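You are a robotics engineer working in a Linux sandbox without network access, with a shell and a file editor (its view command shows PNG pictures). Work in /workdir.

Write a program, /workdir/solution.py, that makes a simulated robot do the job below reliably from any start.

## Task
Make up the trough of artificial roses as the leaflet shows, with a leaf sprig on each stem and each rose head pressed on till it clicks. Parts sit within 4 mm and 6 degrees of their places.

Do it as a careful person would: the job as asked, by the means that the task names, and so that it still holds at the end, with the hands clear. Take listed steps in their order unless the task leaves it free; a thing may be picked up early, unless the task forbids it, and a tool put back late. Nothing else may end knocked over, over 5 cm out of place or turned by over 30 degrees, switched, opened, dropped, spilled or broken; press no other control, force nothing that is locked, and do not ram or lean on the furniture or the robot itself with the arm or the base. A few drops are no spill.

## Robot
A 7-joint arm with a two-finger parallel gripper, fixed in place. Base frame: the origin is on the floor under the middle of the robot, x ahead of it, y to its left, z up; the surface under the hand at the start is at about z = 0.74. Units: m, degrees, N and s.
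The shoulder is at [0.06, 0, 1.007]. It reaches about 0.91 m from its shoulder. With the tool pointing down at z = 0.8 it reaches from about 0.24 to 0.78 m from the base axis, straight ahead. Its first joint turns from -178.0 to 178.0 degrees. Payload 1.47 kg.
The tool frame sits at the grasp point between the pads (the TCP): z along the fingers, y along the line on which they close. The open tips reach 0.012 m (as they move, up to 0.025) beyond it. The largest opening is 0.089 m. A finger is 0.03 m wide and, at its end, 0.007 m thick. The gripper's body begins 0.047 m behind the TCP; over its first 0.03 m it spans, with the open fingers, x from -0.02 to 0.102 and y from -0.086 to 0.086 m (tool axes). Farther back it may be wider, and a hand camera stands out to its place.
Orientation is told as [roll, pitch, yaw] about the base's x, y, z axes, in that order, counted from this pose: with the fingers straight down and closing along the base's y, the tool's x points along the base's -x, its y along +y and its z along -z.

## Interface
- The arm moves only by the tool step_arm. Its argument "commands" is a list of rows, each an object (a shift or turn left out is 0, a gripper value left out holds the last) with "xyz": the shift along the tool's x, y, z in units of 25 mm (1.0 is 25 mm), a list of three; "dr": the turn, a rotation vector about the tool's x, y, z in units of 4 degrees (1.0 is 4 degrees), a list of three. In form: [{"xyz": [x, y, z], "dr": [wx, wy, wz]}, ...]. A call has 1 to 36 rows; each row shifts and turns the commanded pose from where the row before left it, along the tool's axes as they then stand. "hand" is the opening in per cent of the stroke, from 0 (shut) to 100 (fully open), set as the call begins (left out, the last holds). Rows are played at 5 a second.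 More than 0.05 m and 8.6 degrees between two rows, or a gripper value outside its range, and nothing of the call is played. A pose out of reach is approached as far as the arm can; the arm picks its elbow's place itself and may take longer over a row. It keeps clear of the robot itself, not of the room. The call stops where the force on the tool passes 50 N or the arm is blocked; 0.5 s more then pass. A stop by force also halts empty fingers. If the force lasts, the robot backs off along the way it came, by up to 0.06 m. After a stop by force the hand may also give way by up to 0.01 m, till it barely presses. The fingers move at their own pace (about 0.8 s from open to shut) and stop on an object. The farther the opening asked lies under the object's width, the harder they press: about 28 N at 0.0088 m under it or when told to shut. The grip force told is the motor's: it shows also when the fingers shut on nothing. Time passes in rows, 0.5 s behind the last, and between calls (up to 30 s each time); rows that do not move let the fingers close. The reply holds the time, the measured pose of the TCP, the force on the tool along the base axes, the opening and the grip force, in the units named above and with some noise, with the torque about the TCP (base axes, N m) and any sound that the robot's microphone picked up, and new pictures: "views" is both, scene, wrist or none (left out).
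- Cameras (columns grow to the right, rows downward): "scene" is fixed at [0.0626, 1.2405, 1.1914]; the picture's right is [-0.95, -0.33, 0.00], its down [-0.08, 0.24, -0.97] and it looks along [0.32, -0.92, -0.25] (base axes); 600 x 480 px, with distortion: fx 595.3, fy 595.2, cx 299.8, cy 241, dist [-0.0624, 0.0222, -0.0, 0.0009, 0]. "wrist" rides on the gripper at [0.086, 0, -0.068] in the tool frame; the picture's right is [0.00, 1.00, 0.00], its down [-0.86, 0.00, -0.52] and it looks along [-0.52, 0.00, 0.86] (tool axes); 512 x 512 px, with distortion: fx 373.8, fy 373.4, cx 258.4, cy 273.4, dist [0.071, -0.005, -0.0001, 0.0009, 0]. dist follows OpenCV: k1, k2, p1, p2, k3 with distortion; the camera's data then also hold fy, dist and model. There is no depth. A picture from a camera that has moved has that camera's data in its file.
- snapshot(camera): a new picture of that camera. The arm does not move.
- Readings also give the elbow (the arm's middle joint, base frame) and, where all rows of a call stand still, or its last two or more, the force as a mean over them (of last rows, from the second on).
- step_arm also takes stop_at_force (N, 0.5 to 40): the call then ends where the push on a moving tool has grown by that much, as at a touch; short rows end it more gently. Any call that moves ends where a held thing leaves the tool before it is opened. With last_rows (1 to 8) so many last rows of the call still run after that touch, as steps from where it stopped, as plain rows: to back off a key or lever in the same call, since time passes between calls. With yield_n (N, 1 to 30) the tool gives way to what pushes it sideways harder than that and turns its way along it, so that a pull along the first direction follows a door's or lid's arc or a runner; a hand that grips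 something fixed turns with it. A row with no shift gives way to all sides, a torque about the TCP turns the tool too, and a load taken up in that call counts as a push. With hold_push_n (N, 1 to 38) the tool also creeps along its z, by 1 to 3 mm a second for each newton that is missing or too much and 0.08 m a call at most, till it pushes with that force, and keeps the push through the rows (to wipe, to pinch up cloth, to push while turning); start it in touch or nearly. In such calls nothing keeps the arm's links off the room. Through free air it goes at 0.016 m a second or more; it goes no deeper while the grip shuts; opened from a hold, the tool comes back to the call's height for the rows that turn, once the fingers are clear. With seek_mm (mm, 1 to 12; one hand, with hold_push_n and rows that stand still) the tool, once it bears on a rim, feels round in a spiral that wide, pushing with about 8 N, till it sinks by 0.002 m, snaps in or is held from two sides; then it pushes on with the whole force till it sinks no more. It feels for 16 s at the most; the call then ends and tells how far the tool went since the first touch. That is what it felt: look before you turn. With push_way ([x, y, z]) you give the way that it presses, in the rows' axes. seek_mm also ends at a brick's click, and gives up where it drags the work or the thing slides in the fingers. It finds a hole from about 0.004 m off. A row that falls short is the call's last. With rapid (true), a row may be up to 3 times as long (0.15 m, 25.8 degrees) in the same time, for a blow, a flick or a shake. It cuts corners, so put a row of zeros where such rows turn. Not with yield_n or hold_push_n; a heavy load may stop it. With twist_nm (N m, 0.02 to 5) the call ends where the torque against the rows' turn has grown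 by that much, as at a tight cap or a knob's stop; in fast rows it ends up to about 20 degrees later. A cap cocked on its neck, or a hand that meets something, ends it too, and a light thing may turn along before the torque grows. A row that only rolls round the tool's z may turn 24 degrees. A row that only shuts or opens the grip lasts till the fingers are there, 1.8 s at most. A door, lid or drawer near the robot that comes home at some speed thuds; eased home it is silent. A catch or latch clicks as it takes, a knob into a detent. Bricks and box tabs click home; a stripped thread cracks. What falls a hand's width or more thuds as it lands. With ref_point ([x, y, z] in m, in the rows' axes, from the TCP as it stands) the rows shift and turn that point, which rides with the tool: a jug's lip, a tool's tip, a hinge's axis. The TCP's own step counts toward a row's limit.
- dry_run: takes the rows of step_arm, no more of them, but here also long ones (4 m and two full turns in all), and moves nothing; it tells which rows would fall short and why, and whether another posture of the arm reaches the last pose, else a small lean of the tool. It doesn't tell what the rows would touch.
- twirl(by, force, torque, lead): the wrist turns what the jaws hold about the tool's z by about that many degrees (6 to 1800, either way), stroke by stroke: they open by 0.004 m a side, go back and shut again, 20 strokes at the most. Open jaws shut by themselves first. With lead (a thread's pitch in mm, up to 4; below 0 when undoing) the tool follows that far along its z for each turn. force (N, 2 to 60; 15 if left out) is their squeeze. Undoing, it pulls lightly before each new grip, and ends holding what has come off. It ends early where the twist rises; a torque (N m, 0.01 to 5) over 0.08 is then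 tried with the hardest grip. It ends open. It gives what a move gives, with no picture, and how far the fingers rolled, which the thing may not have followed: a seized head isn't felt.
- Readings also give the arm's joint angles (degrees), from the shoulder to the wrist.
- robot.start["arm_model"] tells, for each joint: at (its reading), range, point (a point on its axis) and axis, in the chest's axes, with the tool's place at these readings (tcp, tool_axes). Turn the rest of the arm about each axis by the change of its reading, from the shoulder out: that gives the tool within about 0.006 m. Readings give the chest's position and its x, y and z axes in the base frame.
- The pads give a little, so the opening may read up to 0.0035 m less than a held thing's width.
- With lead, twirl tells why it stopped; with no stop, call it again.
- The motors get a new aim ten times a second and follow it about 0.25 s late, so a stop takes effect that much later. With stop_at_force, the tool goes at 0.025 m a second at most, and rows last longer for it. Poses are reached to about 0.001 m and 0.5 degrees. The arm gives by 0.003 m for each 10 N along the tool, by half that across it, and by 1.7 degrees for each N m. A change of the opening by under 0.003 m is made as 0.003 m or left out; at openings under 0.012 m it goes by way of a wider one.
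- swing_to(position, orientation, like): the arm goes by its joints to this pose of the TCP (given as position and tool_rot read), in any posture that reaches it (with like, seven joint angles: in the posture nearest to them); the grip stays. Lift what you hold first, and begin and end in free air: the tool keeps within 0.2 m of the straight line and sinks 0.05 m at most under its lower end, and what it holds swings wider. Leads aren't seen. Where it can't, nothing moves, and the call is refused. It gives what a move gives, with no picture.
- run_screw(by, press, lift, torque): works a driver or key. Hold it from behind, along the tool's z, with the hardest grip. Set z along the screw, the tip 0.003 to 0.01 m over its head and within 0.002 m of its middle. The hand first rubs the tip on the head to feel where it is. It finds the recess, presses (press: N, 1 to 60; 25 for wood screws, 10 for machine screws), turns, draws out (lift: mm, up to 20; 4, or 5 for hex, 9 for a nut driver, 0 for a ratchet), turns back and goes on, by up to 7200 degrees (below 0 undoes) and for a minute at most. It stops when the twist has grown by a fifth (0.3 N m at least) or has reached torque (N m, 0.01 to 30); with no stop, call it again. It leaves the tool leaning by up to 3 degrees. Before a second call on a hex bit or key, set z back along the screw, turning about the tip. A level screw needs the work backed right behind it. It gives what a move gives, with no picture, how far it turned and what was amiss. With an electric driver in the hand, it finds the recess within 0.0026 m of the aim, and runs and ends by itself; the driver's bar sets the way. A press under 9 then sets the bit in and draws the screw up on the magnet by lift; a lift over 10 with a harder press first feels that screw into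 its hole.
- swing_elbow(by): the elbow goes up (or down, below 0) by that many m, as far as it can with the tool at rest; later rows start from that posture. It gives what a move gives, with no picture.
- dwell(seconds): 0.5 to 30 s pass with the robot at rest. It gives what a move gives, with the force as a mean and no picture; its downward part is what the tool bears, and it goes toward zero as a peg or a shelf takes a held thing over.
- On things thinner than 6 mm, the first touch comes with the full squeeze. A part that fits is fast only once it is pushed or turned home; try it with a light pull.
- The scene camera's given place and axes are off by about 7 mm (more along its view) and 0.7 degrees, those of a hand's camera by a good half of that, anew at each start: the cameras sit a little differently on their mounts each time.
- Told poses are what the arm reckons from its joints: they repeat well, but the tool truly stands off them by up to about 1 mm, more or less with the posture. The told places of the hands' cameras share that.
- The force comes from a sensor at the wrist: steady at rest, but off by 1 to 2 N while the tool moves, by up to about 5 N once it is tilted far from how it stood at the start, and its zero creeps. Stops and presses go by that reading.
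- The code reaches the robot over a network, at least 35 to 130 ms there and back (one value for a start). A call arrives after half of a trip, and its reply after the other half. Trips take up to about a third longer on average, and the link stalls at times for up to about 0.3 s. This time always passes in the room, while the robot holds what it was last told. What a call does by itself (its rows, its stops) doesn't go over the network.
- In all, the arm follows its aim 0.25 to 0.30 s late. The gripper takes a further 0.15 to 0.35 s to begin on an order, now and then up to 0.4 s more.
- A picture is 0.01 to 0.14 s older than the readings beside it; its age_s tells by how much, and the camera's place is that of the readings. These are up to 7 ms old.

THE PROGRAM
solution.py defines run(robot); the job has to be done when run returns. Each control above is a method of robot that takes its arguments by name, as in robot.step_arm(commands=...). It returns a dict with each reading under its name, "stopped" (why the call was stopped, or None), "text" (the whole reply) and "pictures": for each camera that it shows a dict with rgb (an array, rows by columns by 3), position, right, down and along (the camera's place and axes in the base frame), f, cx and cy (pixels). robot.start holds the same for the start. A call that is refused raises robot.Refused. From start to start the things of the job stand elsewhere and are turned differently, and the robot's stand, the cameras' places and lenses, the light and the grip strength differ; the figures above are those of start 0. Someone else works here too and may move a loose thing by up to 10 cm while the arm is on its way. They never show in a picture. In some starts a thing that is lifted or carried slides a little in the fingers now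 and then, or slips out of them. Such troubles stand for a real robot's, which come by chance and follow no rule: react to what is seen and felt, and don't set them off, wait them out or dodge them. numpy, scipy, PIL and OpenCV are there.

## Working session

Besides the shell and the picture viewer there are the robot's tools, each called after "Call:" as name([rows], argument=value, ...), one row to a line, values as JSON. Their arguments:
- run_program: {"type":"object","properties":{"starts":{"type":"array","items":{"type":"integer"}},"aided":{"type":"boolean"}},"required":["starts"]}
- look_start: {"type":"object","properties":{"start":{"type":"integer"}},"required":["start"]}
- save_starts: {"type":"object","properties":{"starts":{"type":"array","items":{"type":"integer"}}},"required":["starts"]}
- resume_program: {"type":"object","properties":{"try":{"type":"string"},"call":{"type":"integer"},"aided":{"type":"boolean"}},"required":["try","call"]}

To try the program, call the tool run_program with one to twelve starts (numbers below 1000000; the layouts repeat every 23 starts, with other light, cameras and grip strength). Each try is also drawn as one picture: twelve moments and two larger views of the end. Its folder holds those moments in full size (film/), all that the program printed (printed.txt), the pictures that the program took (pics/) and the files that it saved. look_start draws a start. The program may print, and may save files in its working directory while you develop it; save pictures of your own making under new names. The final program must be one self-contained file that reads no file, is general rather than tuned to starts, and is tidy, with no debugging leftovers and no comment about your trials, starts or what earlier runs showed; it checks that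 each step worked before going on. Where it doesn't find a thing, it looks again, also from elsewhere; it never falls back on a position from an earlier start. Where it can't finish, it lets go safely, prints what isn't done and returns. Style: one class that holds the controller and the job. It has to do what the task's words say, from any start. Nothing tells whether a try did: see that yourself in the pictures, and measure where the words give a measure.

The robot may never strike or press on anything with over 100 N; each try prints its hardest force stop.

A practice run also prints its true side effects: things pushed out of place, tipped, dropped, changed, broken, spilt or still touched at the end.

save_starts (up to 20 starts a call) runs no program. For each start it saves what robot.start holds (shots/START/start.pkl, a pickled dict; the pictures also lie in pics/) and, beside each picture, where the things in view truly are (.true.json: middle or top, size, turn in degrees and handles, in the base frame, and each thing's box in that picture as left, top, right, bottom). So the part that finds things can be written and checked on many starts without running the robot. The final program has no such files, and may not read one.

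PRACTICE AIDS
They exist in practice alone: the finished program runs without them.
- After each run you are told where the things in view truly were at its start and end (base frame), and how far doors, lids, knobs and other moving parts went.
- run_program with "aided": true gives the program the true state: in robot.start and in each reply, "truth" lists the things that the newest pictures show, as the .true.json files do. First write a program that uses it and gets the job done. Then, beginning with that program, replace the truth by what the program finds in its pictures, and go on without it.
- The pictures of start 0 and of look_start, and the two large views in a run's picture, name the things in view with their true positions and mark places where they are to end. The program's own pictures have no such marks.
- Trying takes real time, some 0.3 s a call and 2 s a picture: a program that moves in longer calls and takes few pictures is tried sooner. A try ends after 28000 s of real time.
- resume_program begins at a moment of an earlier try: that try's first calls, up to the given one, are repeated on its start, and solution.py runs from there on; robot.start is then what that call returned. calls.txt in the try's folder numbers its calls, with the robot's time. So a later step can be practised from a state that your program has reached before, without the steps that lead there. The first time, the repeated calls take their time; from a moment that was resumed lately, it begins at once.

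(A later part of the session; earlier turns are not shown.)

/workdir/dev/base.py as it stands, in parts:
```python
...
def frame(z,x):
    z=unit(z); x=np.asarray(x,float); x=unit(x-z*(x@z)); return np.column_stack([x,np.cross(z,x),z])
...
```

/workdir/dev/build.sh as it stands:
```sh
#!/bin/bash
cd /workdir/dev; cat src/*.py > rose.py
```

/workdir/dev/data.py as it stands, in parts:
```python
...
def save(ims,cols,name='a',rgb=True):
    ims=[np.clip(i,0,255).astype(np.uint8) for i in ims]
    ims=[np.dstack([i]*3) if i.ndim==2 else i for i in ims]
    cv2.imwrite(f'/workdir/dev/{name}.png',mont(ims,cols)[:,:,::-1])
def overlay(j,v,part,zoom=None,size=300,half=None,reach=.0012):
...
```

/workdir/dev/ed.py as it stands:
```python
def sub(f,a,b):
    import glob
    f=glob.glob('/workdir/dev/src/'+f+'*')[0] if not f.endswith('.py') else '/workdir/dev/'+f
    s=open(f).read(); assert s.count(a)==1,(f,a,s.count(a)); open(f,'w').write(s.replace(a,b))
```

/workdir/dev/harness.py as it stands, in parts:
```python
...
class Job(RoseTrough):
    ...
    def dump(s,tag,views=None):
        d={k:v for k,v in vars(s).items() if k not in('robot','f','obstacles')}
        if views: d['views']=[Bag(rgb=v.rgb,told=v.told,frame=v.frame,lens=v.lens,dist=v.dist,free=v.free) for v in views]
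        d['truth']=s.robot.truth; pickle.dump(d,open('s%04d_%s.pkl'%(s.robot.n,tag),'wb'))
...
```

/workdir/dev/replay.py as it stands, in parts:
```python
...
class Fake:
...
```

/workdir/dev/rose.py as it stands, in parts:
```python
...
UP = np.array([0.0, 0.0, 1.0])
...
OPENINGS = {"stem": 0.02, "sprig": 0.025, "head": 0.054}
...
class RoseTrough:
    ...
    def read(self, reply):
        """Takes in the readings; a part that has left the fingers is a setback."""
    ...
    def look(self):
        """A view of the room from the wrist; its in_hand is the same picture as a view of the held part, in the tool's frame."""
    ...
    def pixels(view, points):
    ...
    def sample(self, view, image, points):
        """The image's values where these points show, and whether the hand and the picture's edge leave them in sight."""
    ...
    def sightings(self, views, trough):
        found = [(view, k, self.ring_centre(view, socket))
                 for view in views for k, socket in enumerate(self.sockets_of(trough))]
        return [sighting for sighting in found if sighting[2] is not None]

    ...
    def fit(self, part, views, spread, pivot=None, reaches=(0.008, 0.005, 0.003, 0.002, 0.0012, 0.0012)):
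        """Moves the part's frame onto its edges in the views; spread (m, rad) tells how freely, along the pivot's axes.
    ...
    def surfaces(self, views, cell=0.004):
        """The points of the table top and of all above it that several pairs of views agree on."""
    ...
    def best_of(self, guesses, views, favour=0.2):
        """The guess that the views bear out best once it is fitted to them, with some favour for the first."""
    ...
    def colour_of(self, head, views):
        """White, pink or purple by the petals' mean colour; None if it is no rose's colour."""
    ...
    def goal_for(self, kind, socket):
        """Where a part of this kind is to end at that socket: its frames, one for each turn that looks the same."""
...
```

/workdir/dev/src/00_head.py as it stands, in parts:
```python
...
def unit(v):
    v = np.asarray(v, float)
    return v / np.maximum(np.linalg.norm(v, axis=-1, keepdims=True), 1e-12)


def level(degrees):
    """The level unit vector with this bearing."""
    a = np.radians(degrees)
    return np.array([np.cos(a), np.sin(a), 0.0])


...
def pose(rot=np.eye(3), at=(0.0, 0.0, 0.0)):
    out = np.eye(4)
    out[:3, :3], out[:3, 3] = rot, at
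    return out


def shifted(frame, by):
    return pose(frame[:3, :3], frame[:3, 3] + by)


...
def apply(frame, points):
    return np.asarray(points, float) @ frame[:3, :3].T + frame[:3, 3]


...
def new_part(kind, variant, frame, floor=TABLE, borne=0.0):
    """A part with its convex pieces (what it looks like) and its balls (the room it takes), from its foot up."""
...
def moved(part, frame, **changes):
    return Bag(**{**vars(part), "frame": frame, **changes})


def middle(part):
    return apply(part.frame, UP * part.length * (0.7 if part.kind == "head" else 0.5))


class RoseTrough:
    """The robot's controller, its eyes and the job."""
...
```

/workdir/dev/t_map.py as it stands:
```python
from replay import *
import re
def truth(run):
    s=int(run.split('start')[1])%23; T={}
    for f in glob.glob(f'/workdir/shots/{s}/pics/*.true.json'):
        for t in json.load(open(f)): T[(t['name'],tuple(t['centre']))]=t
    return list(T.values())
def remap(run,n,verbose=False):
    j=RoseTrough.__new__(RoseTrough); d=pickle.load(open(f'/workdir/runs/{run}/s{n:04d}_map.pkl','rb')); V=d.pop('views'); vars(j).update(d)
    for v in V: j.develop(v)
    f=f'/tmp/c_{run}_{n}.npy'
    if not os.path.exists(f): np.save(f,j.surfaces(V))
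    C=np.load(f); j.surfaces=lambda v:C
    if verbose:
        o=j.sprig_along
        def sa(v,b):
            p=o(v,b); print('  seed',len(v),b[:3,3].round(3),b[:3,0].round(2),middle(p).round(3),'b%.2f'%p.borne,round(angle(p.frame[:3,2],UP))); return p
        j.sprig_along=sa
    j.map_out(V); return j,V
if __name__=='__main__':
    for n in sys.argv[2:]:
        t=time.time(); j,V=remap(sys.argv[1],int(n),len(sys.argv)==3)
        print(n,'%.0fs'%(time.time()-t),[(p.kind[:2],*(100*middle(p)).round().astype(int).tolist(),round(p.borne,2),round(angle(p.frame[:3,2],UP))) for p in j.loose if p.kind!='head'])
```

```bash
cd /workdir/runs; awk '$1>=715 && $1<=737' 018_start14/log.txt | cut -c1-200; ls 018_start14/o07[2-8]*; python3 - <<'E'
import cv2,glob,numpy as np
fs=sorted(glob.glob('/workdir/runs/018_start14/o07[23478]*'))[:12]
ims=[cv2.imread(f) for f in fs if any(k in f for k in('0733','0736','0738','0747_held','0780'))]+[np.hstack([cv2.imread(f) for f in glob.glob('/workdir/runs/018_start3/o0090*')+glob.glob('/workdir/runs/018_start3/o0315*')])]
W=1024
rows=[];cur=None
for i in ims:
    if cur is not None and cur.shape[1]+i.shape[1]<=W: cur=np.hstack([cur,i])
    else:
        if cur is not None: rows.append(cur)
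        cur=i
rows.append(cur)
cv2.imwrite('/workdir/dev/a.png',np.vstack([np.pad(r,((0,0),(0,W-r.shape[1]),(0,0))) for r in rows]))
E
```

```text
717 842s     step_arm  heard: snap [1.0, -1.1, 19.0]
717 842s  press True [2.0 -0.7 4.2] F [ 1.  -1.1 19. ] 44.0/2 43.9/4 43.7/7 43.6/8 43.7/9 43.6/11 43.3/14 43.1/15 43.1/16 43.0/17 42.2/19
723 848s CHECK True white head 0 b0.95 off [0.2 -0.4 4.5] err[-0.7 -1.0 4.0] tilt0.5/0 
723 848s PLAN white head socket 4 [0.092 0.609 0.766] cost 3.8 theta 0 3s
733 859s  examine 4 white head b0.84 err[-8.7 -1.1 -19.1] tilt0.3/0
736 865s  atgrasp b0.79 [-1.6 -1.7 0.3] err[-10.3 -2.7 -18.8] tilt0.3/0
018_start14/o0723_check_head.jpg
018_start14/o0733_exam_head.jpg
018_start14/o0736_grasp_head.jpg
018_start14/o0738_held_head.jpg
018_start14/o0740_held_head.jpg
018_start14/o0747_held_head.jpg
018_start14/o0747_stem_stem.jpg
018_start14/o0749_held_head.jpg
018_start14/o0780_check_head.jpg
018_start14/o0789_exam_head.jpg
```

View /workdir/dev/a.png

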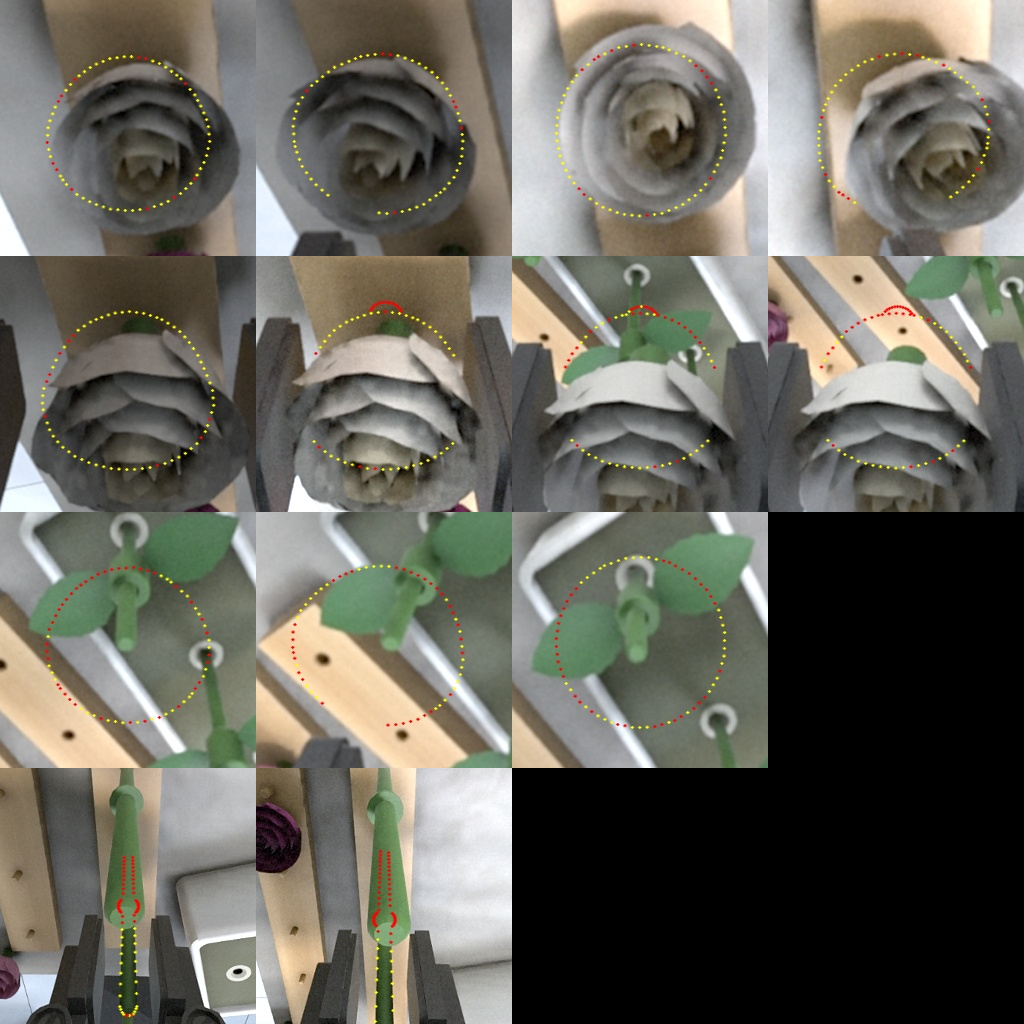

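```bash
cd /workdir/dev; cat > t_exam.py <<'E'
"""collect close views of heads (examine + check) with truth"""
from replay import *
import re
def cases(runs,what='examine',pat='head'):
    out=[]
    for f in sorted(sum((glob.glob(f'/workdir/runs/{r}_start*/log.txt') for r in runs),[])):
        run=f.split('/')[3]; L=open(f).read().split('\n')
        calls=[l.split() for l in open(f'/workdir/runs/{run}/calls.txt') if l[0].isdigit()]
        snaps=[int(c[0]) for c in calls if c[-1]=='snapshot']
        P=sorted((p for p in glob.glob(f'/workdir/runs/{run}/pics/*.json') if not os.path.basename(p).startswith('000')),key=lambda p:int(os.path.basename(p).split('_')[0]))
        if len(P)!=len(snaps): print('skip',run,len(P),len(snaps)); continue
        pic=dict(zip(snaps,P)); n0=None
        for l in L:
            if 'PLAN' in l: n0=int(l.split()[0])
            if 'MEND' in l: n0=None
            m=re.search(r'examine (\d) (\w+) '+pat+r' b(\S+) err\[(.*?)\] tilt(\S+)/(\d+)',l)
            if m and n0:
                n=int(l.split()[0]); out.append(Bag(run=run,n0=n0,n=n,files=[pic[k] for k in snaps if n0<k<=n][-int(m[1]):],variant=m[2],b=float(m[3]),err=m[4],tilt=int(m[6])))
    return out
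def load(c):
    f=glob.glob(f'/workdir/runs/{c.run}/s{c.n0:04d}_choose.pkl')[0]
    j=RoseTrough.__new__(RoseTrough); vars(j).update(pickle.load(open(f,'rb'))); j.held=None; j.robot=Fake(None); j.width=OPENINGS['head']; V=[]
    for p in c.files:
        d=json.load(open(p)); d['rgb']=cv2.imread(p[:-4]+'png')[:,:,::-1].copy(); j.robot.pic=d; V.append(j.look())
    T=[t for t in json.load(open(c.files[0][:-5]+'.true.json'))] if os.path.exists(c.files[0][:-5]+'.true.json') else j.truth
    eye=V[0].frame; C=[t for t in T if 'head' in t['name'] and c.variant in t['name'] and t['centre'][2]<.85]
    t=min(C,key=lambda t:np.linalg.norm(j.pixels(V[-1],t['centre'])-256)) if C else None
    return j,V,t
if __name__=='__main__':
    C=cases(['013','014','015','016','018']); pickle.dump(C,open('/tmp/exam.pkl','wb'))
    for c in C:
        if c.variant=='white': j,V,t=load(c); print(c.run,c.n,c.b,c.err,c.tilt,t and t['centre'])
E
python3 t_exam.py | cut -c1-100; ls ../runs/018_start14/pics | tail -3
```

```text
997_wrist.png
999_wrist.json
999_wrist.pngTraceback (most recent call last):
  File "/workdir/dev/t_exam.py", line 30, in <module>
    C=cases(['013','014','015','016','018']); pickle.dump(C,open('/tmp/exam.pkl','wb'))
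  File "/workdir/dev/t_exam.py", line 8, in cases
    calls=[l.split() for l in open(f'/workdir/runs/{run}/calls.txt') if l[0].isdigit()]
                              ~~~~^^^^^^^^^^^^^^^^^^^^^^^^^^^^^^^^^^
FileNotFoundError: [Errno 2] No such file or directory: '/workdir/runs/016_start12/calls.txt'
```

```bash
cd /workdir/dev; rm -rf ../runs/016_start{0,3,4,5,12,13,14,15,16}; python3 t_exam.py | cut -c1-100; df -h /workdir | tail -1
```

```text
/dev/vda        252G  7.1G   75G   9% /Traceback (most recent call last):
  File "/workdir/dev/t_exam.py", line 32, in <module>
    if c.variant=='white': j,V,t=load(c); print(c.run,c.n,c.b,c.err,c.tilt,t and t['centre'])
                                 ~~~~^^^
  File "/workdir/dev/t_exam.py", line 21, in load
    f=glob.glob(f'/workdir/runs/{c.run}/s{c.n0:04d}_choose.pkl')[0]
      ~~~~~~~~~~~~~~~~~~~~~~~~~~~~~~~~~~~~~~~~~~~~~~~~~~~~~~~~~~^^^
IndexError: list index out of range
```

```bash
cd /workdir/dev; sed -i "s/            if m and n0:/            if m and n0 and glob.glob(f'\/workdir\/runs\/{run}\/s{n0:04d}_choose.pkl'):/" t_exam.py; python3 t_exam.py | cut -c1-100
```

```text
015_start1 1171 0.97 -1.1 0.9 1.0 0 [0.258, 0.644, 0.762]
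015_start1 1311 0.92 -1.5 0.5 0.4 0 [-0.059, 0.514, 0.762]
015_start10 699 0.94 -1.2 0.6 1.6 0 [0.18, 0.495, 0.762]
015_start10 843 0.92 -1.5 -0.3 2.6 0 [0.309, 0.808, 0.762]
015_start2 711 0.95 0.3 0.2 0.6 0 [0.313, 0.337, 0.762]
015_start2 856 0.98 0.4 1.0 1.9 0 [0.44, 0.663, 0.762]
015_start20 822 0.96 0.7 0.3 0.9 0 [0.432, 0.315, 0.762]
015_start20 984 0.93 0.1 0.6 -0.1 0 [0.487, 0.232, 0.762]
016_start11 511 0.96 1.3 1.9 1.2 0 [0.2, 0.591, 0.776]
016_start11 562 0.94 0.9 1.3 3.3 0 [0.38, 0.704, 0.762]
016_start17 524 0.98 0.8 0.3 1.5 0 [0.647, 0.385, 0.776]
016_start17 575 0.96 0.4 0.7 1.3 0 [0.544, 0.431, 0.762]
016_start8 511 0.97 0.5 -0.6 1.8 0 [0.443, 0.555, 0.762]
016_start8 562 0.96 -1.0 0.5 0.9 0 [0.395, 0.495, 0.762]
018_start0 616 0.98 0.1 0.5 1.8 0 [0.335, 0.394, 0.762]
018_start0 669 0.96 0.7 0.4 1.3 0 [0.379, 0.088, 0.762]
018_start12 480 0.91 -1.6 1.1 -0.3 0 [0.262, 0.687, 0.762]
018_start12 532 0.92 -1.4 -0.3 -0.3 0 [-0.016, 0.676, 0.776]
018_start13 574 0.99 0.4 1.4 1.5 0 [0.382, 0.629, 0.762]
018_start13 620 0.86 0.9 -0.4 1.2 0 [0.179, 0.722, 0.776]
018_start14 689 0.94 -0.2 -1.1 1.3 0 [0.241, 0.76, 0.762]
018_start14 733 0.84 -8.7 -1.1 -19.1 0 [0.099, 0.608, 0.776]
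018_start15 508 0.96 -0.5 1.0 1.3 0 [0.143, 0.375, 0.762]
018_start15 558 0.97 -0.2 0.9 1.0 0 [0.152, 0.662, 0.776]
018_start3 658 0.93 -0.0 -0.1 0.9 0 [0.574, 0.283, 0.762]
018_start3 711 0.97 -0.1 -0.4 1.6 0 [0.493, 0.585, 0.762]
018_start4 496 0.93 -0.1 -0.6 1.4 0 [0.38, 0.2, 0.762]
018_start4 547 0.93 -0.6 -0.9 1.8 0 [0.723, 0.46, 0.762]
018_start5 526 0.94 1.7 -0.9 0.9 0 [0.12, 0.632, 0.776]
018_start5 575 0.98 1.8 -0.8 0.3 0 [0.347, 0.609, 0.762]
```

```bash
cd /workdir/dev; cat > t_exam2.py <<'E'
from t_exam import *
C=[c for c in pickle.load(open('/tmp/exam.pkl','rb')) if c.variant=='white']
rng=np.random.default_rng(0)
disc=np.array([(x,y,.040) for x in np.arange(-.016,.0161,.0015) for y in np.arange(-.016,.0161,.0015) if np.hypot(x,y)<.016])
def ncc(j,V,frames):
    pts=np.array([apply(f,disc) for f in frames]); S=[]
    for v in V:
        g,seen=j.sample(v,cv2.GaussianBlur(v.grey,(0,0),1.5),pts); g=g-g.mean(1,keepdims=True); S.append(unit(g))
    n=len(S); return (np.sum(np.sum(S,0)**2,1)-n)/(n*n-n)
for c in C:
    j,V,t=load(c); T=np.array(t['centre'])-UP*.022
    zs=np.arange(-.03,.031,.002); out=[]
    for off in ([0,0,0],[.009,0,0],[0,-.009,0]):
        s=ncc(j,V,[pose(at=T+off+UP*z) for z in zs]); out.append('%+.0f:%.2f'%(zs[s.argmax()]*1000,s.max()))
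    E=[];B=[]
    for k in range(3):
        off=rng.uniform(-1,1,3)*[.01,.01,.02]
        g=new_part('head','white',pose(at=T+off))
        a=j.best_of([moved(g,g.frame)],V)
        G=[moved(g,shifted(g.frame,s+UP*z)) for z in (0,-.012,.012) for s in [np.zeros(3)]+[.008*level(a) for a in range(0,360,90)]]
        b=j.best_of(G,V,.03)
        ev=sorted([(round(q.evidence),round(1000*np.linalg.norm(q.frame[:3,3]-T))) for q in G])
        bad=[e for e in ev if e[1]>5]
        E.append('%2.0f/%2.0f'%(1000*np.linalg.norm(a.frame[:3,3]-T),1000*np.linalg.norm(b.frame[:3,3]-T))); B.append('%d>%s'%(ev[-1][0],bad[-1][0] if bad else '-'))
    print(c.run,c.n,len(V),*out,'|',*E,'|',*B)
E
time python3 t_exam2.py
```

```text
015_start1 1171 4 +6:0.71 +4:0.90 +0:0.92 |  2/ 2  2/ 2  2/ 2 | 158>128 156>127 162>134
015_start1 1311 4 +16:0.66 +6:0.86 -2:0.82 | 14/12 15/ 3  7/ 2 | 132>132 123>114 134>130
015_start10 699 4 +18:0.64 +4:0.81 +2:0.89 | 23/ 2  2/ 2 15/ 2 | 148>107 153>88 151>41
015_start10 843 4 +6:0.70 +0:0.85 -6:0.37 | 10/ 3 22/ 2  1/ 3 | 137>87 134>119 138>115
015_start2 711 4 +6:0.37 -2:0.66 +2:0.79 |  1/ 1  1/ 1  1/ 1 | 138>112 141>126 140>125
015_start2 856 4 -2:0.31 -18:0.67 -2:0.74 |  8/ 2 15/ 2 24/ 2 | 138>136 144>130 140>133
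015_start20 822 4 +22:0.52 -2:0.54 +0:0.90 |  1/ 1 22/ 1  1/ 1 | 152>117 152>130 155>122
015_start20 984 4 +12:0.67 +8:0.76 +4:0.89 |  2/ 1 12/ 1 10/ 1 | 142>119 143>123 144>115
016_start11 511 4 +12:0.68 +4:0.84 +0:0.92 |  3/ 3 21/ 3 10/ 3 | 160>120 155>92 156>107
016_start11 562 4 +8:0.46 +2:0.69 +2:0.62 |  4/ 4  4/ 4 13/12 | 150>124 146>117 131>131
016_start17 524 4 +12:0.55 -2:0.63 -4:0.77 | 28/15  2/ 2 16/ 1 | 111>111 159>97 155>97
016_start17 575 4 +22:0.63 +20:0.70 +2:0.92 |  6/ 1 15/ 1 20/ 1 | 157>116 157>111 159>95
016_start8 511 4 +26:0.63 -30:0.47 +2:0.48 | 11/ 2 16/ 1  2/ 2 | 151>137 148>143 158>141
016_start8 562 4 +18:0.65 +6:0.83 +2:0.87 | 19/19 16/ 2  1/ 1 | 144>144 151>127 152>139
018_start0 616 4 +20:0.62 +8:0.76 +2:0.93 | 12/ 2  2/ 2  1/ 2 | 157>107 160>99 155>103
018_start0 669 4 +24:0.45 -2:0.48 +4:0.81 |  1/ 1  1/ 1 21/ 1 | 156>115 154>103 151>116
018_start12 480 3 +14:0.76 +2:0.88 +0:0.90 | 27/ 2 12/ 3 30/ 4 | 97>81 109>60 109>82
018_start12 532 4 +6:0.56 +0:0.86 +0:0.83 |  6/ 1 19/12  5/ 5 | 109>71 107>107 118>86
018_start13 574 4 +20:0.55 +0:0.71 +2:0.89 |  2/ 2 12/ 2  9/ 2 | 149>100 147>63 146>98
018_start13 620 2 +6:0.91 +16:0.76 +0:0.74 | 16/ 1  9/ 2 12/ 2 | 74>51 75>49 75>47
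018_start14 689 4 +8:0.47 -12:0.69 +0:0.67 | 19/ 2 14/ 2  7/ 2 | 127>122 125>119 127>104
018_start14 733 4 -2:0.52 -2:0.64 -2:0.62 |  1/ 1 19/ 1 14/ 1 | 129>109 126>86 127>88
018_start15 508 4 +18:0.54 +4:0.78 +2:0.90 | 13/ 2 15/ 2 16/ 2 | 155>143 156>145 156>138
018_start15 558 4 +18:0.46 -4:0.75 +0:0.89 | 11/ 1  4/ 1 15/ 1 | 147>135 147>137 147>133
018_start3 658 4 +18:0.55 +0:0.78 +2:0.88 | 14/ 1 22/ 1 20/ 4 | 147>104 143>128 140>125
018_start3 711 4 +16:0.19 -2:0.59 +4:0.81 |  2/ 2  2/ 2  2/ 2 | 163>138 160>104 163>122
018_start4 496 4 +24:0.38 +2:0.40 +2:0.83 |  1/ 1  2/ 2 19/ 1 | 148>105 149>74 144>87
018_start4 547 4 +0:0.37 -30:0.56 +2:0.55 |  2/ 2 28/ 2 13/ 2 | 133>115 130>124 131>114
018_start5 526 4 +6:0.48 -6:0.67 +2:0.90 | 10/ 2 21/ 2  2/ 2 | 152>108 152>120 154>109
018_start5 575 4 +24:0.62 +8:0.74 +2:0.90 | 11/ 2  2/ 2 26/ 2 | 153>123 153>96 148>115
real	1m1.602s
user	1m1.109s
sys	0m0.239s
```

```bash
cd /workdir/dev; python3 - <<'E'
from ed import sub
sub('50','''        steps = np.arange(-span - 7, span + 8)
''','''        margin = int(np.clip(MARGIN * scale, 6, 24))
        steps = np.arange(-span - 7, span + margin + 2)
''')
sub('50','for by in (4, 5, 6)], 0)','for by in range(4, margin + 1)], 0)')
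sub('00','STANDOFF = 0.06\n','MARGIN = 0.0\nSTANDOFF = 0.06\n')
E
./build.sh; cat > t_exam2.py <<'E'
from t_exam import *
import rose
C=[c for c in pickle.load(open('/tmp/exam.pkl','rb')) if c.variant=='white']
D=[load(c) for c in C]
for margin in (0,.004,.006,.008):
  rose.MARGIN=margin
  for pin in (0,1):
    rng=np.random.default_rng(0); R=[];B=[];BB=[];E=[]
    for j,V,t in D:
        T=np.array(t['centre'])-UP*.022
        off=rng.uniform(-1,1,3)*[.01,.01,.02]
        G=[new_part('head','white',pose(at=(T+off+s)*[1,1,0]+UP*z)) for z in ((.741,.755) if pin else T[2]+off[2]+np.array([0,-.012,.012])) for s in [np.zeros(3)]+[.008*level(a) for a in range(0,360,60)]]
        for g in G: g.borne=j.fit(g,V,(.01,.01,.0002 if pin else .01,.02,.02,.01))
        good=[g for g in G if np.linalg.norm(g.frame[:3,3]-T)<.005]; bad=[g for g in G if np.linalg.norm(g.frame[:3,3]-T)>=.005]
        ge=max([g.evidence for g in good]+[1]); R.append(max([g.evidence for g in bad]+[0])/ge)
        B.append(max([g.borne for g in good]+[0])); BB.append(max([g.borne for g in bad]+[0]))
        if good: E.append(max(good,key=lambda g:g.evidence).frame[:3,3]-T)
    print(margin,pin,'ratio',np.sort(R)[[15,-5,-3,-2,-1]].round(2),'good b',np.sort(B)[[0,1,2,15]].round(2),'bad b',np.sort(BB)[[15,-3,-1]].round(2),'err',(np.std(E,0)*1000).round(1),(np.abs(E).max(0)*1000).round(1))
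E
time python3 t_exam2.py
```

```text
0 0 ratio [0.84 0.93 0.95 0.96 1.06] good b [0.89 0.9  0.92 0.96] bad b [0.88 0.94 0.96] err [0.9 0.8 0.8] [1.8 2.  3.3]
0 1 ratio [0.72 0.88 0.93 0.98 0.99] good b [0.89 0.9  0.91 0.96] bad b [0.83 0.91 0.93] err [0.9 0.8 0.1] [2.1 1.8 1.1]
0.004 0 ratio [0.8  0.91 0.92 0.92 1.  ] good b [0.89 0.91 0.92 0.96] bad b [0.87 0.92 0.94] err [0.9 0.8 0.8] [1.8 2.  3.3]
0.004 1 ratio [0.7  0.92 0.95 0.95 0.99] good b [0.89 0.89 0.91 0.96] bad b [0.84 0.9  0.93] err [0.9 0.8 0.1] [2.1 1.8 1.1]
0.006 0 ratio [0.73 0.89 0.89 0.91 1.  ] good b [0.89 0.91 0.92 0.96] bad b [0.85 0.9  0.94] err [0.9 0.8 0.8] [1.8 2.  3.3]
0.006 1 ratio [0.66 0.84 0.85 0.87 0.95] good b [0.88 0.89 0.89 0.96] bad b [0.81 0.91 0.93] err [0.9 0.8 0.1] [2.1 1.8 1.2]
0.008 0 ratio [0.71 0.84 0.89 0.91 0.92] good b [0.89 0.92 0.92 0.96] bad b [0.84 0.92 0.94] err [0.9 0.9 1.2] [1.9 2.4 3.9]
0.008 1 ratio [0.64 0.83 0.85 0.86 0.88] good b [0.89 0.89 0.91 0.95] bad b [0.8  0.89 0.91] err [0.9 0.8 0.1] [2.1 1.8 1.1]
real	3m10.937s
user	3m8.150s
sys	0m0.253s
```

```bash
cd /workdir/dev; python3 - <<'E'
from ed import sub
sub('50','''            beyond = np.max([ahead(strength, by) for by in range(4, margin + 1)], 0) if name == "pale" else ahead(own, 2)
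''','''            beyond = BEYOND(np.array([ahead(strength, by) for by in range(4, margin + 1)]), strength) if name == "pale" else ahead(own, 2)
''')
s=open('t_exam2.py').read()
s=s.replace("for margin in (0,.004,.006,.008):\n  rose.MARGIN=margin\n  for pin in (0,1):","""F={'max1.25':lambda b,s:np.minimum(1.25,1.25*b.max(0)),'max1.6':lambda b,s:np.minimum(1.25,1.6*b.max(0)),'mean2':lambda b,s:np.minimum(1.25,2*b.mean(0)),'mean2.7':lambda b,s:np.minimum(1.25,2.7*b.mean(0)),'rel':lambda b,s:np.minimum(1.25,b.max(0)/(s+.01)),'relmean':lambda b,s:np.minimum(1.25,1.7*b.mean(0)/(s+.01))}
for margin in list(F)[int(sys.argv[1])::2]:
  rose.MARGIN=.008; rose.BEYOND=F[margin]
  for pin in (0,1):""")
open('t_exam2.py','w').write(s)
E
./build.sh; export OMP_NUM_THREADS=1; python3 t_exam2.py 0 > /tmp/a & python3 t_exam2.py 1 > /tmp/b; wait; cat /tmp/a /tmp/b
```

```text
max1.25 0 ratio [0.58 0.69 0.7  0.74 0.8 ] good b [0.88 0.89 0.9  0.95] bad b [0.73 0.84 0.9 ] err [0.9 0.8 0.8] [1.8 1.9 3.3]
max1.25 1 ratio [0.51 0.62 0.64 0.67 0.69] good b [0.84 0.85 0.88 0.94] bad b [0.72 0.81 0.82] err [0.9 0.8 0. ] [2.1 1.8 1.1]
mean2 0 ratio [0.65 0.8  0.81 0.83 0.95] good b [0.89 0.9  0.91 0.96] bad b [0.81 0.88 0.92] err [0.9 0.8 0.8] [1.8 1.9 3.3]
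mean2 1 ratio [0.59 0.71 0.76 0.78 0.8 ] good b [0.89 0.89 0.9  0.96] bad b [0.78 0.83 0.85] err [0.9 0.8 0. ] [2.1 1.8 1.1]
rel 0 ratio [0.   0.14 0.17 0.3  0.37] good b [0.81 0.82 0.82 0.91] bad b [0.45 0.58 0.62] err [0.9 0.8 0.8] [1.8 2.  3.3]
rel 1 ratio [0.   0.07 0.12 0.14 0.37] good b [0.76 0.77 0.78 0.9 ] bad b [0.49 0.53 0.59] err [0.9 0.8 0. ] [2.  1.8 1.1]
max1.6 0 ratio [0.29 0.46 0.47 0.5  0.58] good b [0.79 0.8  0.8  0.92] bad b [0.61 0.73 0.76] err [0.9 0.8 0.7] [1.8 2.  3.4]
max1.6 1 ratio [0.25 0.37 0.43 0.47 0.5 ] good b [0.78 0.79 0.79 0.91] bad b [0.65 0.71 0.75] err [0.9 0.8 0. ] [2.1 1.8 1.1]
mean2.7 0 ratio [0.37 0.6  0.66 0.68 0.81] good b [0.78 0.8  0.81 0.92] bad b [0.66 0.79 0.81] err [0.9 0.8 0.8] [1.8 1.9 3.2]
mean2.7 1 ratio [0.36 0.46 0.51 0.54 0.58] good b [0.75 0.8  0.8  0.91] bad b [0.65 0.72 0.75] err [0.9 0.8 0. ] [2.1 1.8 1.1]
relmean 0 ratio [0.   0.24 0.38 0.4  0.48] good b [0.82 0.82 0.84 0.92] bad b [0.48 0.66 0.7 ] err [0.9 0.8 1. ] [1.8 2.  3.3]
relmean 1 ratio [0.13 0.18 0.19 0.2  0.47] good b [0.74 0.78 0.82 0.91] bad b [0.52 0.57 0.62] err [0.9 0.8 0. ] [2.  1.8 1.1]
```

```bash
cd /workdir/dev; python3 - <<'E'
from ed import sub
sub('50','''            beyond = BEYOND(np.array([ahead(strength, by) for by in range(4, margin + 1)]), strength) if name == "pale" else ahead(own, 2)
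            fits[looks == name] = (np.maximum(ahead(own, -2), ahead(own, -3)) * (1 - 0.8 * beyond))[looks == name]
''','''            beyond = ahead(own, 2)
            if name == "pale":
                # Pale petals are no other colour than the table; their outline is the last strong edge.
                beyond = np.max([ahead(strength, by) for by in range(4, margin + 1)], 0) / (strength + 0.01)
            fits[looks == name] = (np.maximum(ahead(own, -2), ahead(own, -3)) * np.maximum(1 - 0.8 * beyond, 0))[looks == name]
''')
sub('50','np.clip(MARGIN * scale, 6, 24)','np.clip(0.008 * scale, 6, 24)')
sub('00','MARGIN = 0.0\n','')
E
./build.sh; cat all.sh t_find.py; sed -n 1,12p data.py; cd ../runs; for k in stem sprig head; do grep -h "examine.*$k" 01[3-8]*/log.txt | grep -o ' b[0-9.]*' | sort | head -8 | tr -d '\n'; echo; done; ls */s*_map.pkl | wc -l
```

```text
#!/bin/bash
export OMP_NUM_THREADS=1 OPENBLAS_NUM_THREADS=1
cd /workdir/dev; ./build.sh; (python3 $1 $(seq 0 11) > /tmp/o1 2>&1 & python3 $1 $(seq 12 22) > /tmp/o2 2>&1; wait); cat /tmp/o1 /tmp/o2 | grep -v '^[0-9]\.'
from t_scene import *
def cmp(parts,T,verbose=False):
    out=[]; T=[t for t in T if any(k in t['name'] for k in('stem','sprig','head'))]; used=set()
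    for p in parts:
        c=apply(p.frame,UP*p.length/2); C=[t for t in T if p.kind in t['name']]; t=min(C,key=lambda t:np.linalg.norm(c-t['centre'])); e=(c-t['centre'])*1000
        tilt=angle(p.frame[:3,2],UP); dy=wrap(bearing(p.frame[:3,0])-t['yaw'],180) if p.kind=='sprig' else 0
        d=np.linalg.norm(e); extra=' t'+str(np.round(getattr(p,'tint',[]),2)) if p.kind=='head' else ''
        if d>20: out.append(f'FALSE {p.name} {c.round(2)} b{p.borne:.2f} tilt{tilt:.0f}'+extra); continue
        used.add(id(t)); p.true=t; p.err=e
        if verbose or d>4.5 or abs(tilt-t['tilt'])>8 or abs(dy)>3 or p.borne<.6 or p.variant not in t['name']: out.append(f"{p.name}/{t['name'][:6]} e{e.round()} tilt{tilt:.0f}/{t['tilt']} y{dy:.0f} b{p.borne:.2f}")
    return out+[f"MISS {t['name']} {t['centre']}" for t in T if id(t) not in used]
if __name__=='__main__':
  tints={}
  for s in map(int,sys.argv[1:]):
    j,V,T,C,_=cached(s); t=time.time()
    L,C=j.leaflets(C); parts=j.find_parts(V,C); o='; '.join(cmp(parts,T))[:420]; o and print(s,len(parts),round(time.time()-t,1),o)
    for p in parts:
        if hasattr(p,'true'): tints.setdefault(p.true['name'],[]).append((p.borne,*p.err,angle(p.frame[:3,2],UP)-p.true['tilt']))
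  pickle.dump(tints,open(f'/tmp/tints{sys.argv[1]}.pkl','wb'))
  for k,v in tints.items(): print(k,np.round(np.min(v,0)[:5],2),np.round(np.max(v,0)[:5],2))
import pickle,glob,numpy as np,cv2,importlib,sys
from types import SimpleNamespace as Bag
import rose
from rose import *
from montage import mont
def survey(s):
    f=glob.glob(f'/workdir/runs/0[01][089]_start{s}/survey.pkl')[0]
    d=pickle.load(open(f,'rb'))
    j=RoseTrough(Bag(start=d['start']))
    V=[Bag(**v) for v in d['views']]
    T=getattr(V[-1],'truth',d['truth'])
    return j,V,T
 b0.91 b0.92 b0.93 b0.93 b0.93 b0.93 b0.94 b0.94
 b0.86 b0.86 b0.87 b0.87 b0.87 b0.88 b0.88 b0.88
 b0.44 b0.45 b0.47 b0.47 b0.48 b0.48 b0.48 b0.49
49
```

```bash
cd /workdir/dev; cat t_scene.py | head -20; sed -i 's/parts=j.find_parts(V,C);/parts=j.find_parts(V,C,());/' t_find.py; time ./all.sh t_find.py | cut -c1-300
```

```text
from data import *
import time,os
def top(P,val,cell,o=np.array([-.3,-.45]),n=(1.3,1.45)):
    im=np.zeros((int(n[0]/cell),int(n[1]/cell))); I=np.round((P[:,:2]-o)/cell).astype(int); k=np.all((I>=0)&(I<im.shape),1)
    np.maximum.at(im,tuple(I[k].T),val[k]); return im
def cached(s):
    f=f'/tmp/c{s}.pkl'
    j,V,T=ready(s)
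    if not os.path.exists(f):
        t=time.time(); C=j.surfaces(V); t1=time.time(); G=j.carve(V,'plant'); print(t1-t,time.time()-t1,len(C),len(G[0]))
        pickle.dump((C,G),open(f,'wb'))
    return (j,V,T)+pickle.load(open(f,'rb'))
if __name__=='__main__':
  ims=[]
  for s in map(int,sys.argv[1:]):
    j,V,T,C,(P,sh)=cached(s)
    h=top(C,C[:,2]-TABLE+.01,.004); im=cv2.applyColorMap((np.sqrt(np.clip(h/.28,0,1))*255).astype(np.uint8),cv2.COLORMAP_TURBO)[:,:,::-1].copy(); im[h==0]=0
    ims.append(cv2.resize(im,None,fx=2,fy=2,interpolation=0))
    lo=P[:,2]<.83; g=top(P[lo],sh[lo],.002); g2=top(P[~lo],sh[~lo],.002); ims.append(np.dstack([g2**2,g**2,g**2])[:650,:724]*255)
  save(ims,2)
Traceback (most recent call last):
  File "/workdir/dev/t_find.py", line 15, in <module>
    j,V,T,C,_=cached(s); t=time.time()
              ~~~~~~^^^
  File "/workdir/dev/t_scene.py", line 8, in cached
    j,V,T=ready(s)
          ~~~~~^^^
  File "/workdir/dev/data.py", line 30, in ready
    j.trough=j.find_trough(V); j.calibrate(V); return j,V,T
             ~~~~~~~~~~~~~^^^
  File "/workdir/dev/rose.py", line 444, in find_trough
    rings = np.vstack([self.rings_in(view) for view in views])
                       ~~~~~~~~~~~~~^^^^^^
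  File "/workdir/dev/rose.py", line 428, in rings_in
    grey, seen = self.sample(view, view.grey, points)
                 ~~~~~~~~~~~^^^^^^^^^^^^^^^^^^^^^^^^^
  File "/workdir/dev/rose.py", line 414, in sample
    seen = cv2.remap(view.free, flat, None, cv2.INTER_NEAREST).ravel()[:count] > 0
                     ^^^^^^^^^
AttributeError: 'types.SimpleNamespace' object has no attribute 'free'. Did you mean: 'frame'?
Traceback (most recent call last):
  File "/workdir/dev/t_find.py", line 15, in <module>
    j,V,T,C,_=cached(s); t=time.time()
              ~~~~~~^^^
  File "/workdir/dev/t_scene.py", line 8, in cached
    j,V,T=ready(s)
          ~~~~~^^^
  File "/workdir/dev/data.py", line 30, in ready
    j.trough=j.find_trough(V); j.calibrate(V); return j,V,T
             ~~~~~~~~~~~~~^^^
  File "/workdir/dev/rose.py", line 444, in find_trough
    rings = np.vstack([self.rings_in(view) for view in views])
                       ~~~~~~~~~~~~~^^^^^^
  File "/workdir/dev/rose.py", line 428, in rings_in
    grey, seen = self.sample(view, view.grey, points)
                 ~~~~~~~~~~~^^^^^^^^^^^^^^^^^^^^^^^^^
  File "/workdir/dev/rose.py", line 414, in sample
    seen = cv2.remap(view.free, flat, None, cv2.INTER_NEAREST).ravel()[:count] > 0
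                     ^^^^^^^^^
AttributeError: 'types.SimpleNamespace' object has no attribute 'free'. Did you mean: 'frame'?
real	0m1.158s
user	0m1.879s
sys	0m0.259s
```

```bash
cd /workdir/dev; cat > t_maps.py <<'E'
from t_map import *
runs=sys.argv[2:]; F=sorted(sum((glob.glob(f'/workdir/runs/{r}_start*/s*_map.pkl') for r in runs),[]))
F=[f for f in F if not('018_start14' in f and int(f.split('/')[-1][1:5])>900) and not ('015_start10' in f and int(f.split('/')[-1][1:5])>200)]
W=[]
for f in F[int(sys.argv[1])::2]:
    run=f.split('/')[3]; n=int(f.split('/')[-1][1:5]); j,V=remap(run,n); T=truth(run)+list(j.truth); out=[]
    for p in j.loose:
        c=apply(p.frame,UP*p.length/2); t=min([t for t in T if p.kind in t['name']],key=lambda t:np.linalg.norm(c-t['centre'])); e=(c-t['centre'])*1000
        if p.variant=='white': W.append(p.borne)
        if np.linalg.norm(e)>4.5 or p.borne<.7 or p.variant not in t['name']: out.append('%s e%s b%.2f'%(p.name,e.round(),p.borne))
    k=Counter(p.kind for p in j.loose+j.placed)
    if out or sum(k.values())!=15: print(run,n,len(V),dict(k) if sum(k.values())!=15 else '',*out,flush=True)
print('white b',np.sort(W).round(2)[:12],len(W))
E
cat > maps.sh <<'E'
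#!/bin/bash
export OMP_NUM_THREADS=1 OPENBLAS_NUM_THREADS=1; cd /workdir/dev; ./build.sh
python3 t_maps.py 0 "$@" > /tmp/a 2>&1 & python3 t_maps.py 1 "$@" > /tmp/b 2>&1; wait; cat /tmp/a /tmp/b | cut -c1-250
E
chmod +x maps.sh; time ./maps.sh 015 016 018
```

```text
Traceback (most recent call last):
  File "/workdir/dev/t_maps.py", line 6, in <module>
    run=f.split('/')[3]; n=int(f.split('/')[-1][1:5]); j,V=remap(run,n); T=truth(run)+list(j.truth); out=[]
                                                                           ~~~~~^^^^^
  File "/workdir/dev/t_map.py", line 6, in truth
    for t in json.load(open(f)): T[(t['name'],tuple(t['centre']))]=t
                                    ~^^^^^^^^
TypeError: string indices must be integers, not 'str'
Traceback (most recent call last):
  File "/workdir/dev/t_maps.py", line 6, in <module>
    run=f.split('/')[3]; n=int(f.split('/')[-1][1:5]); j,V=remap(run,n); T=truth(run)+list(j.truth); out=[]
                                                                           ~~~~~^^^^^
  File "/workdir/dev/t_map.py", line 6, in truth
    for t in json.load(open(f)): T[(t['name'],tuple(t['centre']))]=t
                                    ~^^^^^^^^
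TypeError: string indices must be integers, not 'str'
real	0m20.901s
user	0m33.170s
sys	0m0.902s
```

```bash
cd /workdir/dev; python3 -c "
import json,glob
d=json.load(open(glob.glob('/workdir/shots/1/pics/*.true.json')[0])); print(d.keys()); print([ (k,str(v)[:100]) for k,v in d.items()])"; sed -i "s/for t in json.load(open(f)): /for t in json.load(open(f))['things']: /" t_map.py; time ./maps.sh 015 016 018
```

```text
dict_keys(['time_s', 'things'])
[('time_s', '0.0'), ('things', "[{'name': 'white flower trough', 'centre': [0.356, 0.382, 0.777], 'size': [0.335, 0.08, 0.074], 'yaw")]
015_start1 81 27 {'stem': 5, 'sprig': 5, 'head': 4}
015_start1 512 27 {'stem': 4, 'sprig': 3, 'head': 3}
015_start1 986 27 {'sprig': 5, 'head': 4, 'stem': 5}
016_start11 76 27 {'stem': 5, 'sprig': 5, 'head': 4}
018_start0 160 40  leaf sprig e[190.  82.   1.] b0.97
018_start14 64 21 {'stem': 5, 'sprig': 5, 'head': 4}
018_start14 528 21 {'sprig': 5, 'head': 4, 'stem': 5}
white b [0.73 0.74 0.76 0.76 0.78 0.78 0.78 0.79 0.79 0.79 0.79 0.81] 21
015_start1 390 27 {'stem': 4, 'sprig': 3, 'head': 3}
015_start1 578 32 {'stem': 4, 'sprig': 3, 'head': 4}
015_start1 1114 32 {'sprig': 5, 'head': 4, 'stem': 5}
018_start0 77 27 {'stem': 5, 'sprig': 5, 'head': 4}
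018_start14 131 32 {'stem': 5, 'sprig': 5, 'head': 4}
018_start14 596 32 {'sprig': 5, 'head': 4, 'stem': 5}
018_start4 76 27 {'stem': 5, 'sprig': 5, 'head': 4}
white b [0.74 0.77 0.78 0.79 0.8  0.81 0.82 0.83 0.83 0.83 0.83 0.84] 20
real	4m14.090s
user	8m16.373s
sys	0m3.201s
```

```bash
cd /workdir/dev; cat > t_maps2.py <<'E'
from t_map import *
runs=sys.argv[2:]; F=sorted(sum((glob.glob(f'/workdir/runs/{r}_start*/s*_map.pkl') for r in runs),[]))
F=[f for f in F if not('018_start14' in f and int(f.split('/')[-1][1:5])>900) and not ('015_start10' in f and int(f.split('/')[-1][1:5])>200)]
RoseTrough.bars=lambda *a:[]
old=RoseTrough.head_about; H=[]
def ha(s,v,c):
    p=old(s,v,c)
    if p: H.append(p)
    return p
RoseTrough.head_about=ha
good=[];bad=[]
for f in F[int(sys.argv[1])::2]:
    H.clear(); run=f.split('/')[3]; n=int(f.split('/')[-1][1:5]); j,V=remap(run,n); T=truth(run)+list(j.truth); out=[]
    for p in H:
        c=apply(p.frame,UP*p.length/2); t=min([t for t in T if p.kind in t['name']],key=lambda t:np.linalg.norm(c-t['centre'])); e=(c-t['centre'])*1000
        if np.linalg.norm(e)<5:
            good.append(p.borne)
            if p.borne<.7: out.append('%s ok b%.2f'%(p.variant,p.borne))
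        else:
            bad.append(p.borne)
            if p.borne>.45 or np.linalg.norm(e)<30: out.append('%s e%s b%.2f'%(p.variant,e.round(),p.borne))
    if out: print(run,n,len(V),*out,flush=True)
print('good',np.sort(good).round(2)[:8],'bad',np.sort(bad).round(2)[-8:])
E
sed 's/t_maps.py/t_maps2.py/g' maps.sh > maps2.sh; chmod +x maps2.sh; time ./maps2.sh 015 016 018
```

```text
015_start1 512 27 white ok b0.65
015_start1 986 27 white ok b0.70
018_start14 528 21 white e[ -4.   8. -34.] b0.55
good [0.65 0.7  0.7  0.71 0.73 0.74 0.76 0.76] bad [0.55]
015_start1 578 32 white ok b0.65
015_start1 1114 32 white ok b0.68
good [0.65 0.68 0.7  0.7  0.71 0.72 0.74 0.77] bad []
real	0m37.211s
user	1m11.942s
sys	0m0.870s
```

```bash
cd /workdir/dev; cat > /tmp/x.py <<'E'
import sys; sys.path.insert(0,'/workdir/dev')
from t_map import *
RoseTrough.bars=lambda *a:[]
old=RoseTrough.head_about
def ha(s,v,c):
    p=old(s,v,c)
    if np.linalg.norm(c[:2]-[.099,.608])<.04: print(' seed',len(v),c.round(3),p and (p.name,middle(p).round(3),round(p.borne,2)))
    return p
RoseTrough.head_about=ha
for n in (64,131,528,596):
    j,V=remap('018_start14',n); C=j.surfaces(V); k=np.linalg.norm(C[:,:2]-[.099,.608],axis=1)<.02; print(n,k.sum(),np.percentile(C[k,2],[10,50,90]).round(3) if k.any() else '')
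ims=[overlay(j,v,new_part('head','white',pose(at=[.099,.608,.754])),size=200) for v in V if j.sample(v,v.grey,np.array([.099,.608,.78]))[1]][:10]
save(ims,5)
E
python3 /tmp/x.py
```

```text
 seed 7 [0.104 0.604 0.775] ('white head', array([0.098, 0.607, 0.785]), 0.81)
64 235 [0.752 0.776 0.792]
 seed 13 [0.1   0.612 0.783] ('white head', array([0.098, 0.608, 0.785]), 0.8)
131 671 [0.744 0.776 0.792]
 seed 7 [0.1   0.608 0.763] ('white head', array([0.098, 0.607, 0.786]), 0.83)
528 153 [0.756 0.776 0.788]
 seed 12 [0.096 0.608 0.783] ('white head', array([0.098, 0.607, 0.786]), 0.86)
596 628 [0.744 0.772 0.792]
```

View /workdir/dev/a.png

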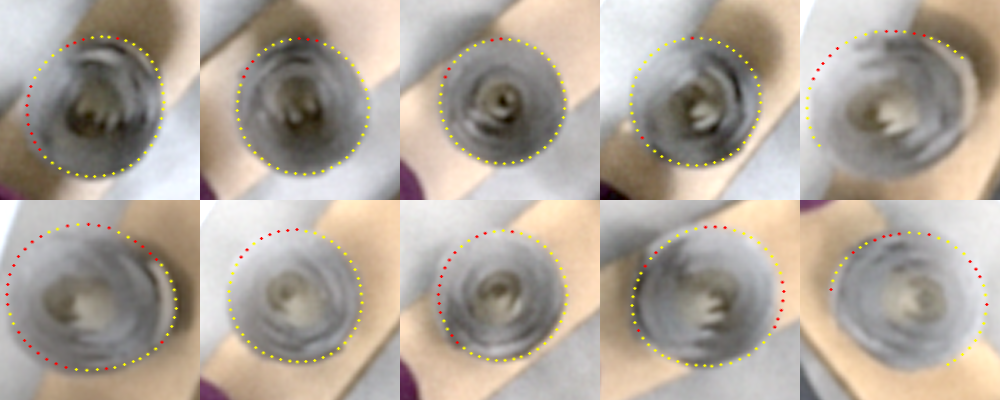

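```bash
cd /workdir/dev; cat > t_check.py <<'E'
from t_exam import *
for f in sorted(sum((glob.glob(f'/workdir/runs/{r}_start*/log.txt') for r in sys.argv[1:]),[])):
    run=f.split('/')[3]; calls=[l.split() for l in open(f'/workdir/runs/{run}/calls.txt') if l[0].isdigit()]
    snaps=[int(c[0]) for c in calls if c[-1]=='snapshot']
    P=sorted((p for p in glob.glob(f'/workdir/runs/{run}/pics/*.json') if not os.path.basename(p).startswith('000')),key=lambda p:int(os.path.basename(p).split('_')[0])); pic=dict(zip(snaps,P)); out=[]; last=None
    for l in open(f):
        if 'PLAN' in l: n0=int(l.split()[0])
        if ' press ' in l: last=int(l.split()[0])
        m=re.search(r'CHECK \w+ white head (\d) b(\S+)',l)
        if m and last:
            n=int(l.split()[0]); c=Bag(run=run,n0=n0,files=[pic[k] for k in snaps if last<k<=n],variant='white'); last=None
            j,V,t=load(c); k=int(m[1]); r=[]
            for kk in (k,2):
                h=new_part('head','white',j.goal_for('head',kk).frames[0],FOAM); b=j.fit(h,V,(0.003, 0.003, 0.005, 0.03, 0.03, 0.15)); r.append('%.2f%s'%(b,(j.colour_of(h,V) or '-')[0]))
            out.append(m[2]+'>'+r[0]+' (absent '+r[1]+')')
    print(run,*out)
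E
python3 t_check.py 015 016 018
```

```text
015_start1 0.96>0.83w (absent 0.22-) 0.94>0.83w (absent 0.30w) 0.88>0.59w (absent 0.20-)
015_start10 0.93>0.87w (absent 0.00-) 0.90>0.64w (absent 0.18w) 0.88>0.83w (absent 0.13-)
015_start2 0.95>0.91w (absent 0.21-) 0.92>0.76w (absent 0.16-) 0.97>0.87w (absent 0.18-)
015_start20 0.91>0.79w (absent 0.26w) 0.95>0.82w (absent 0.00-) 0.83>0.75w (absent 0.14-)
016_start11 0.94>0.83w (absent 0.42w) 0.94>0.78w (absent 0.14-) 0.84>0.67w (absent 0.19-)
016_start17 0.94>0.84w (absent 0.24w) 0.97>0.90w (absent 0.18-) 0.91>0.71w (absent 0.19-)
016_start8 0.96>0.86w (absent 0.17-) 0.95>0.89w (absent 0.04-) 0.89>0.76w (absent 0.13-)
018_start0 0.93>0.88w (absent 0.26w) 0.96>0.83w (absent 0.23w) 0.84>0.74w (absent 0.19-)
018_start12 0.94>0.86w (absent 0.25w) 0.91>0.75w (absent 0.18-) 0.92>0.77w (absent 0.14-)
018_start13 0.97>0.91w (absent 0.20w) 0.91>0.71w (absent 0.23-) 0.90>0.72w (absent 0.14-)
018_start14 0.95>0.87w (absent 0.00-) 0.46>0.22w (absent 0.22-) 0.87>0.71w (absent 0.14w)
018_start15 0.92>0.84w (absent 0.29w) 0.94>0.84w (absent 0.27-) 0.86>0.67w (absent 0.17-)
018_start3 0.95>0.91w (absent 0.23-) 0.96>0.82w (absent 0.36w) 0.87>0.74w (absent 0.14-)
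018_start4 0.96>0.92w (absent 0.22w) 0.92>0.80w (absent 0.27-) 0.83>0.69w (absent 0.17-)
018_start5 0.94>0.78w (absent 0.19-) 0.95>0.91w (absent 0.25-) 0.85>0.69w (absent 0.16-)
```

```bash
cd /workdir/dev; cat > /tmp/x.py <<'E'
import sys; sys.path.insert(0,'/workdir/dev')
from t_exam import *
def snaps(run,a,b):
    calls=[l.split() for l in open(f'/workdir/runs/{run}/calls.txt') if l[0].isdigit()]
    S=[int(c[0]) for c in calls if c[-1]=='snapshot']
    P=sorted((p for p in glob.glob(f'/workdir/runs/{run}/pics/*.json') if not os.path.basename(p).startswith('000')),key=lambda p:int(os.path.basename(p).split('_')[0]))
    return [p for k,p in zip(S,P) if a<k<=b]
if __name__=='__main__':
  c=Bag(run='018_start14',n0=172,files=snaps('018_start14',187,196),variant='white'); j,V,t=load(c)
  print([(V.index(v),k) for v,k,_ in j.sightings(V,j.trough)] if 0 else [[k for _,k,_ in j.sightings([v],j.trough)] for v in V])
  save([cv2.resize(v.rgb,(340,340),interpolation=cv2.INTER_AREA) for v in V],4)
E
cp /tmp/x.py snapsof.py; python3 /tmp/x.py
```

```text
[[3, 4], [4], [3, 4], [1, 3, 4]]
```

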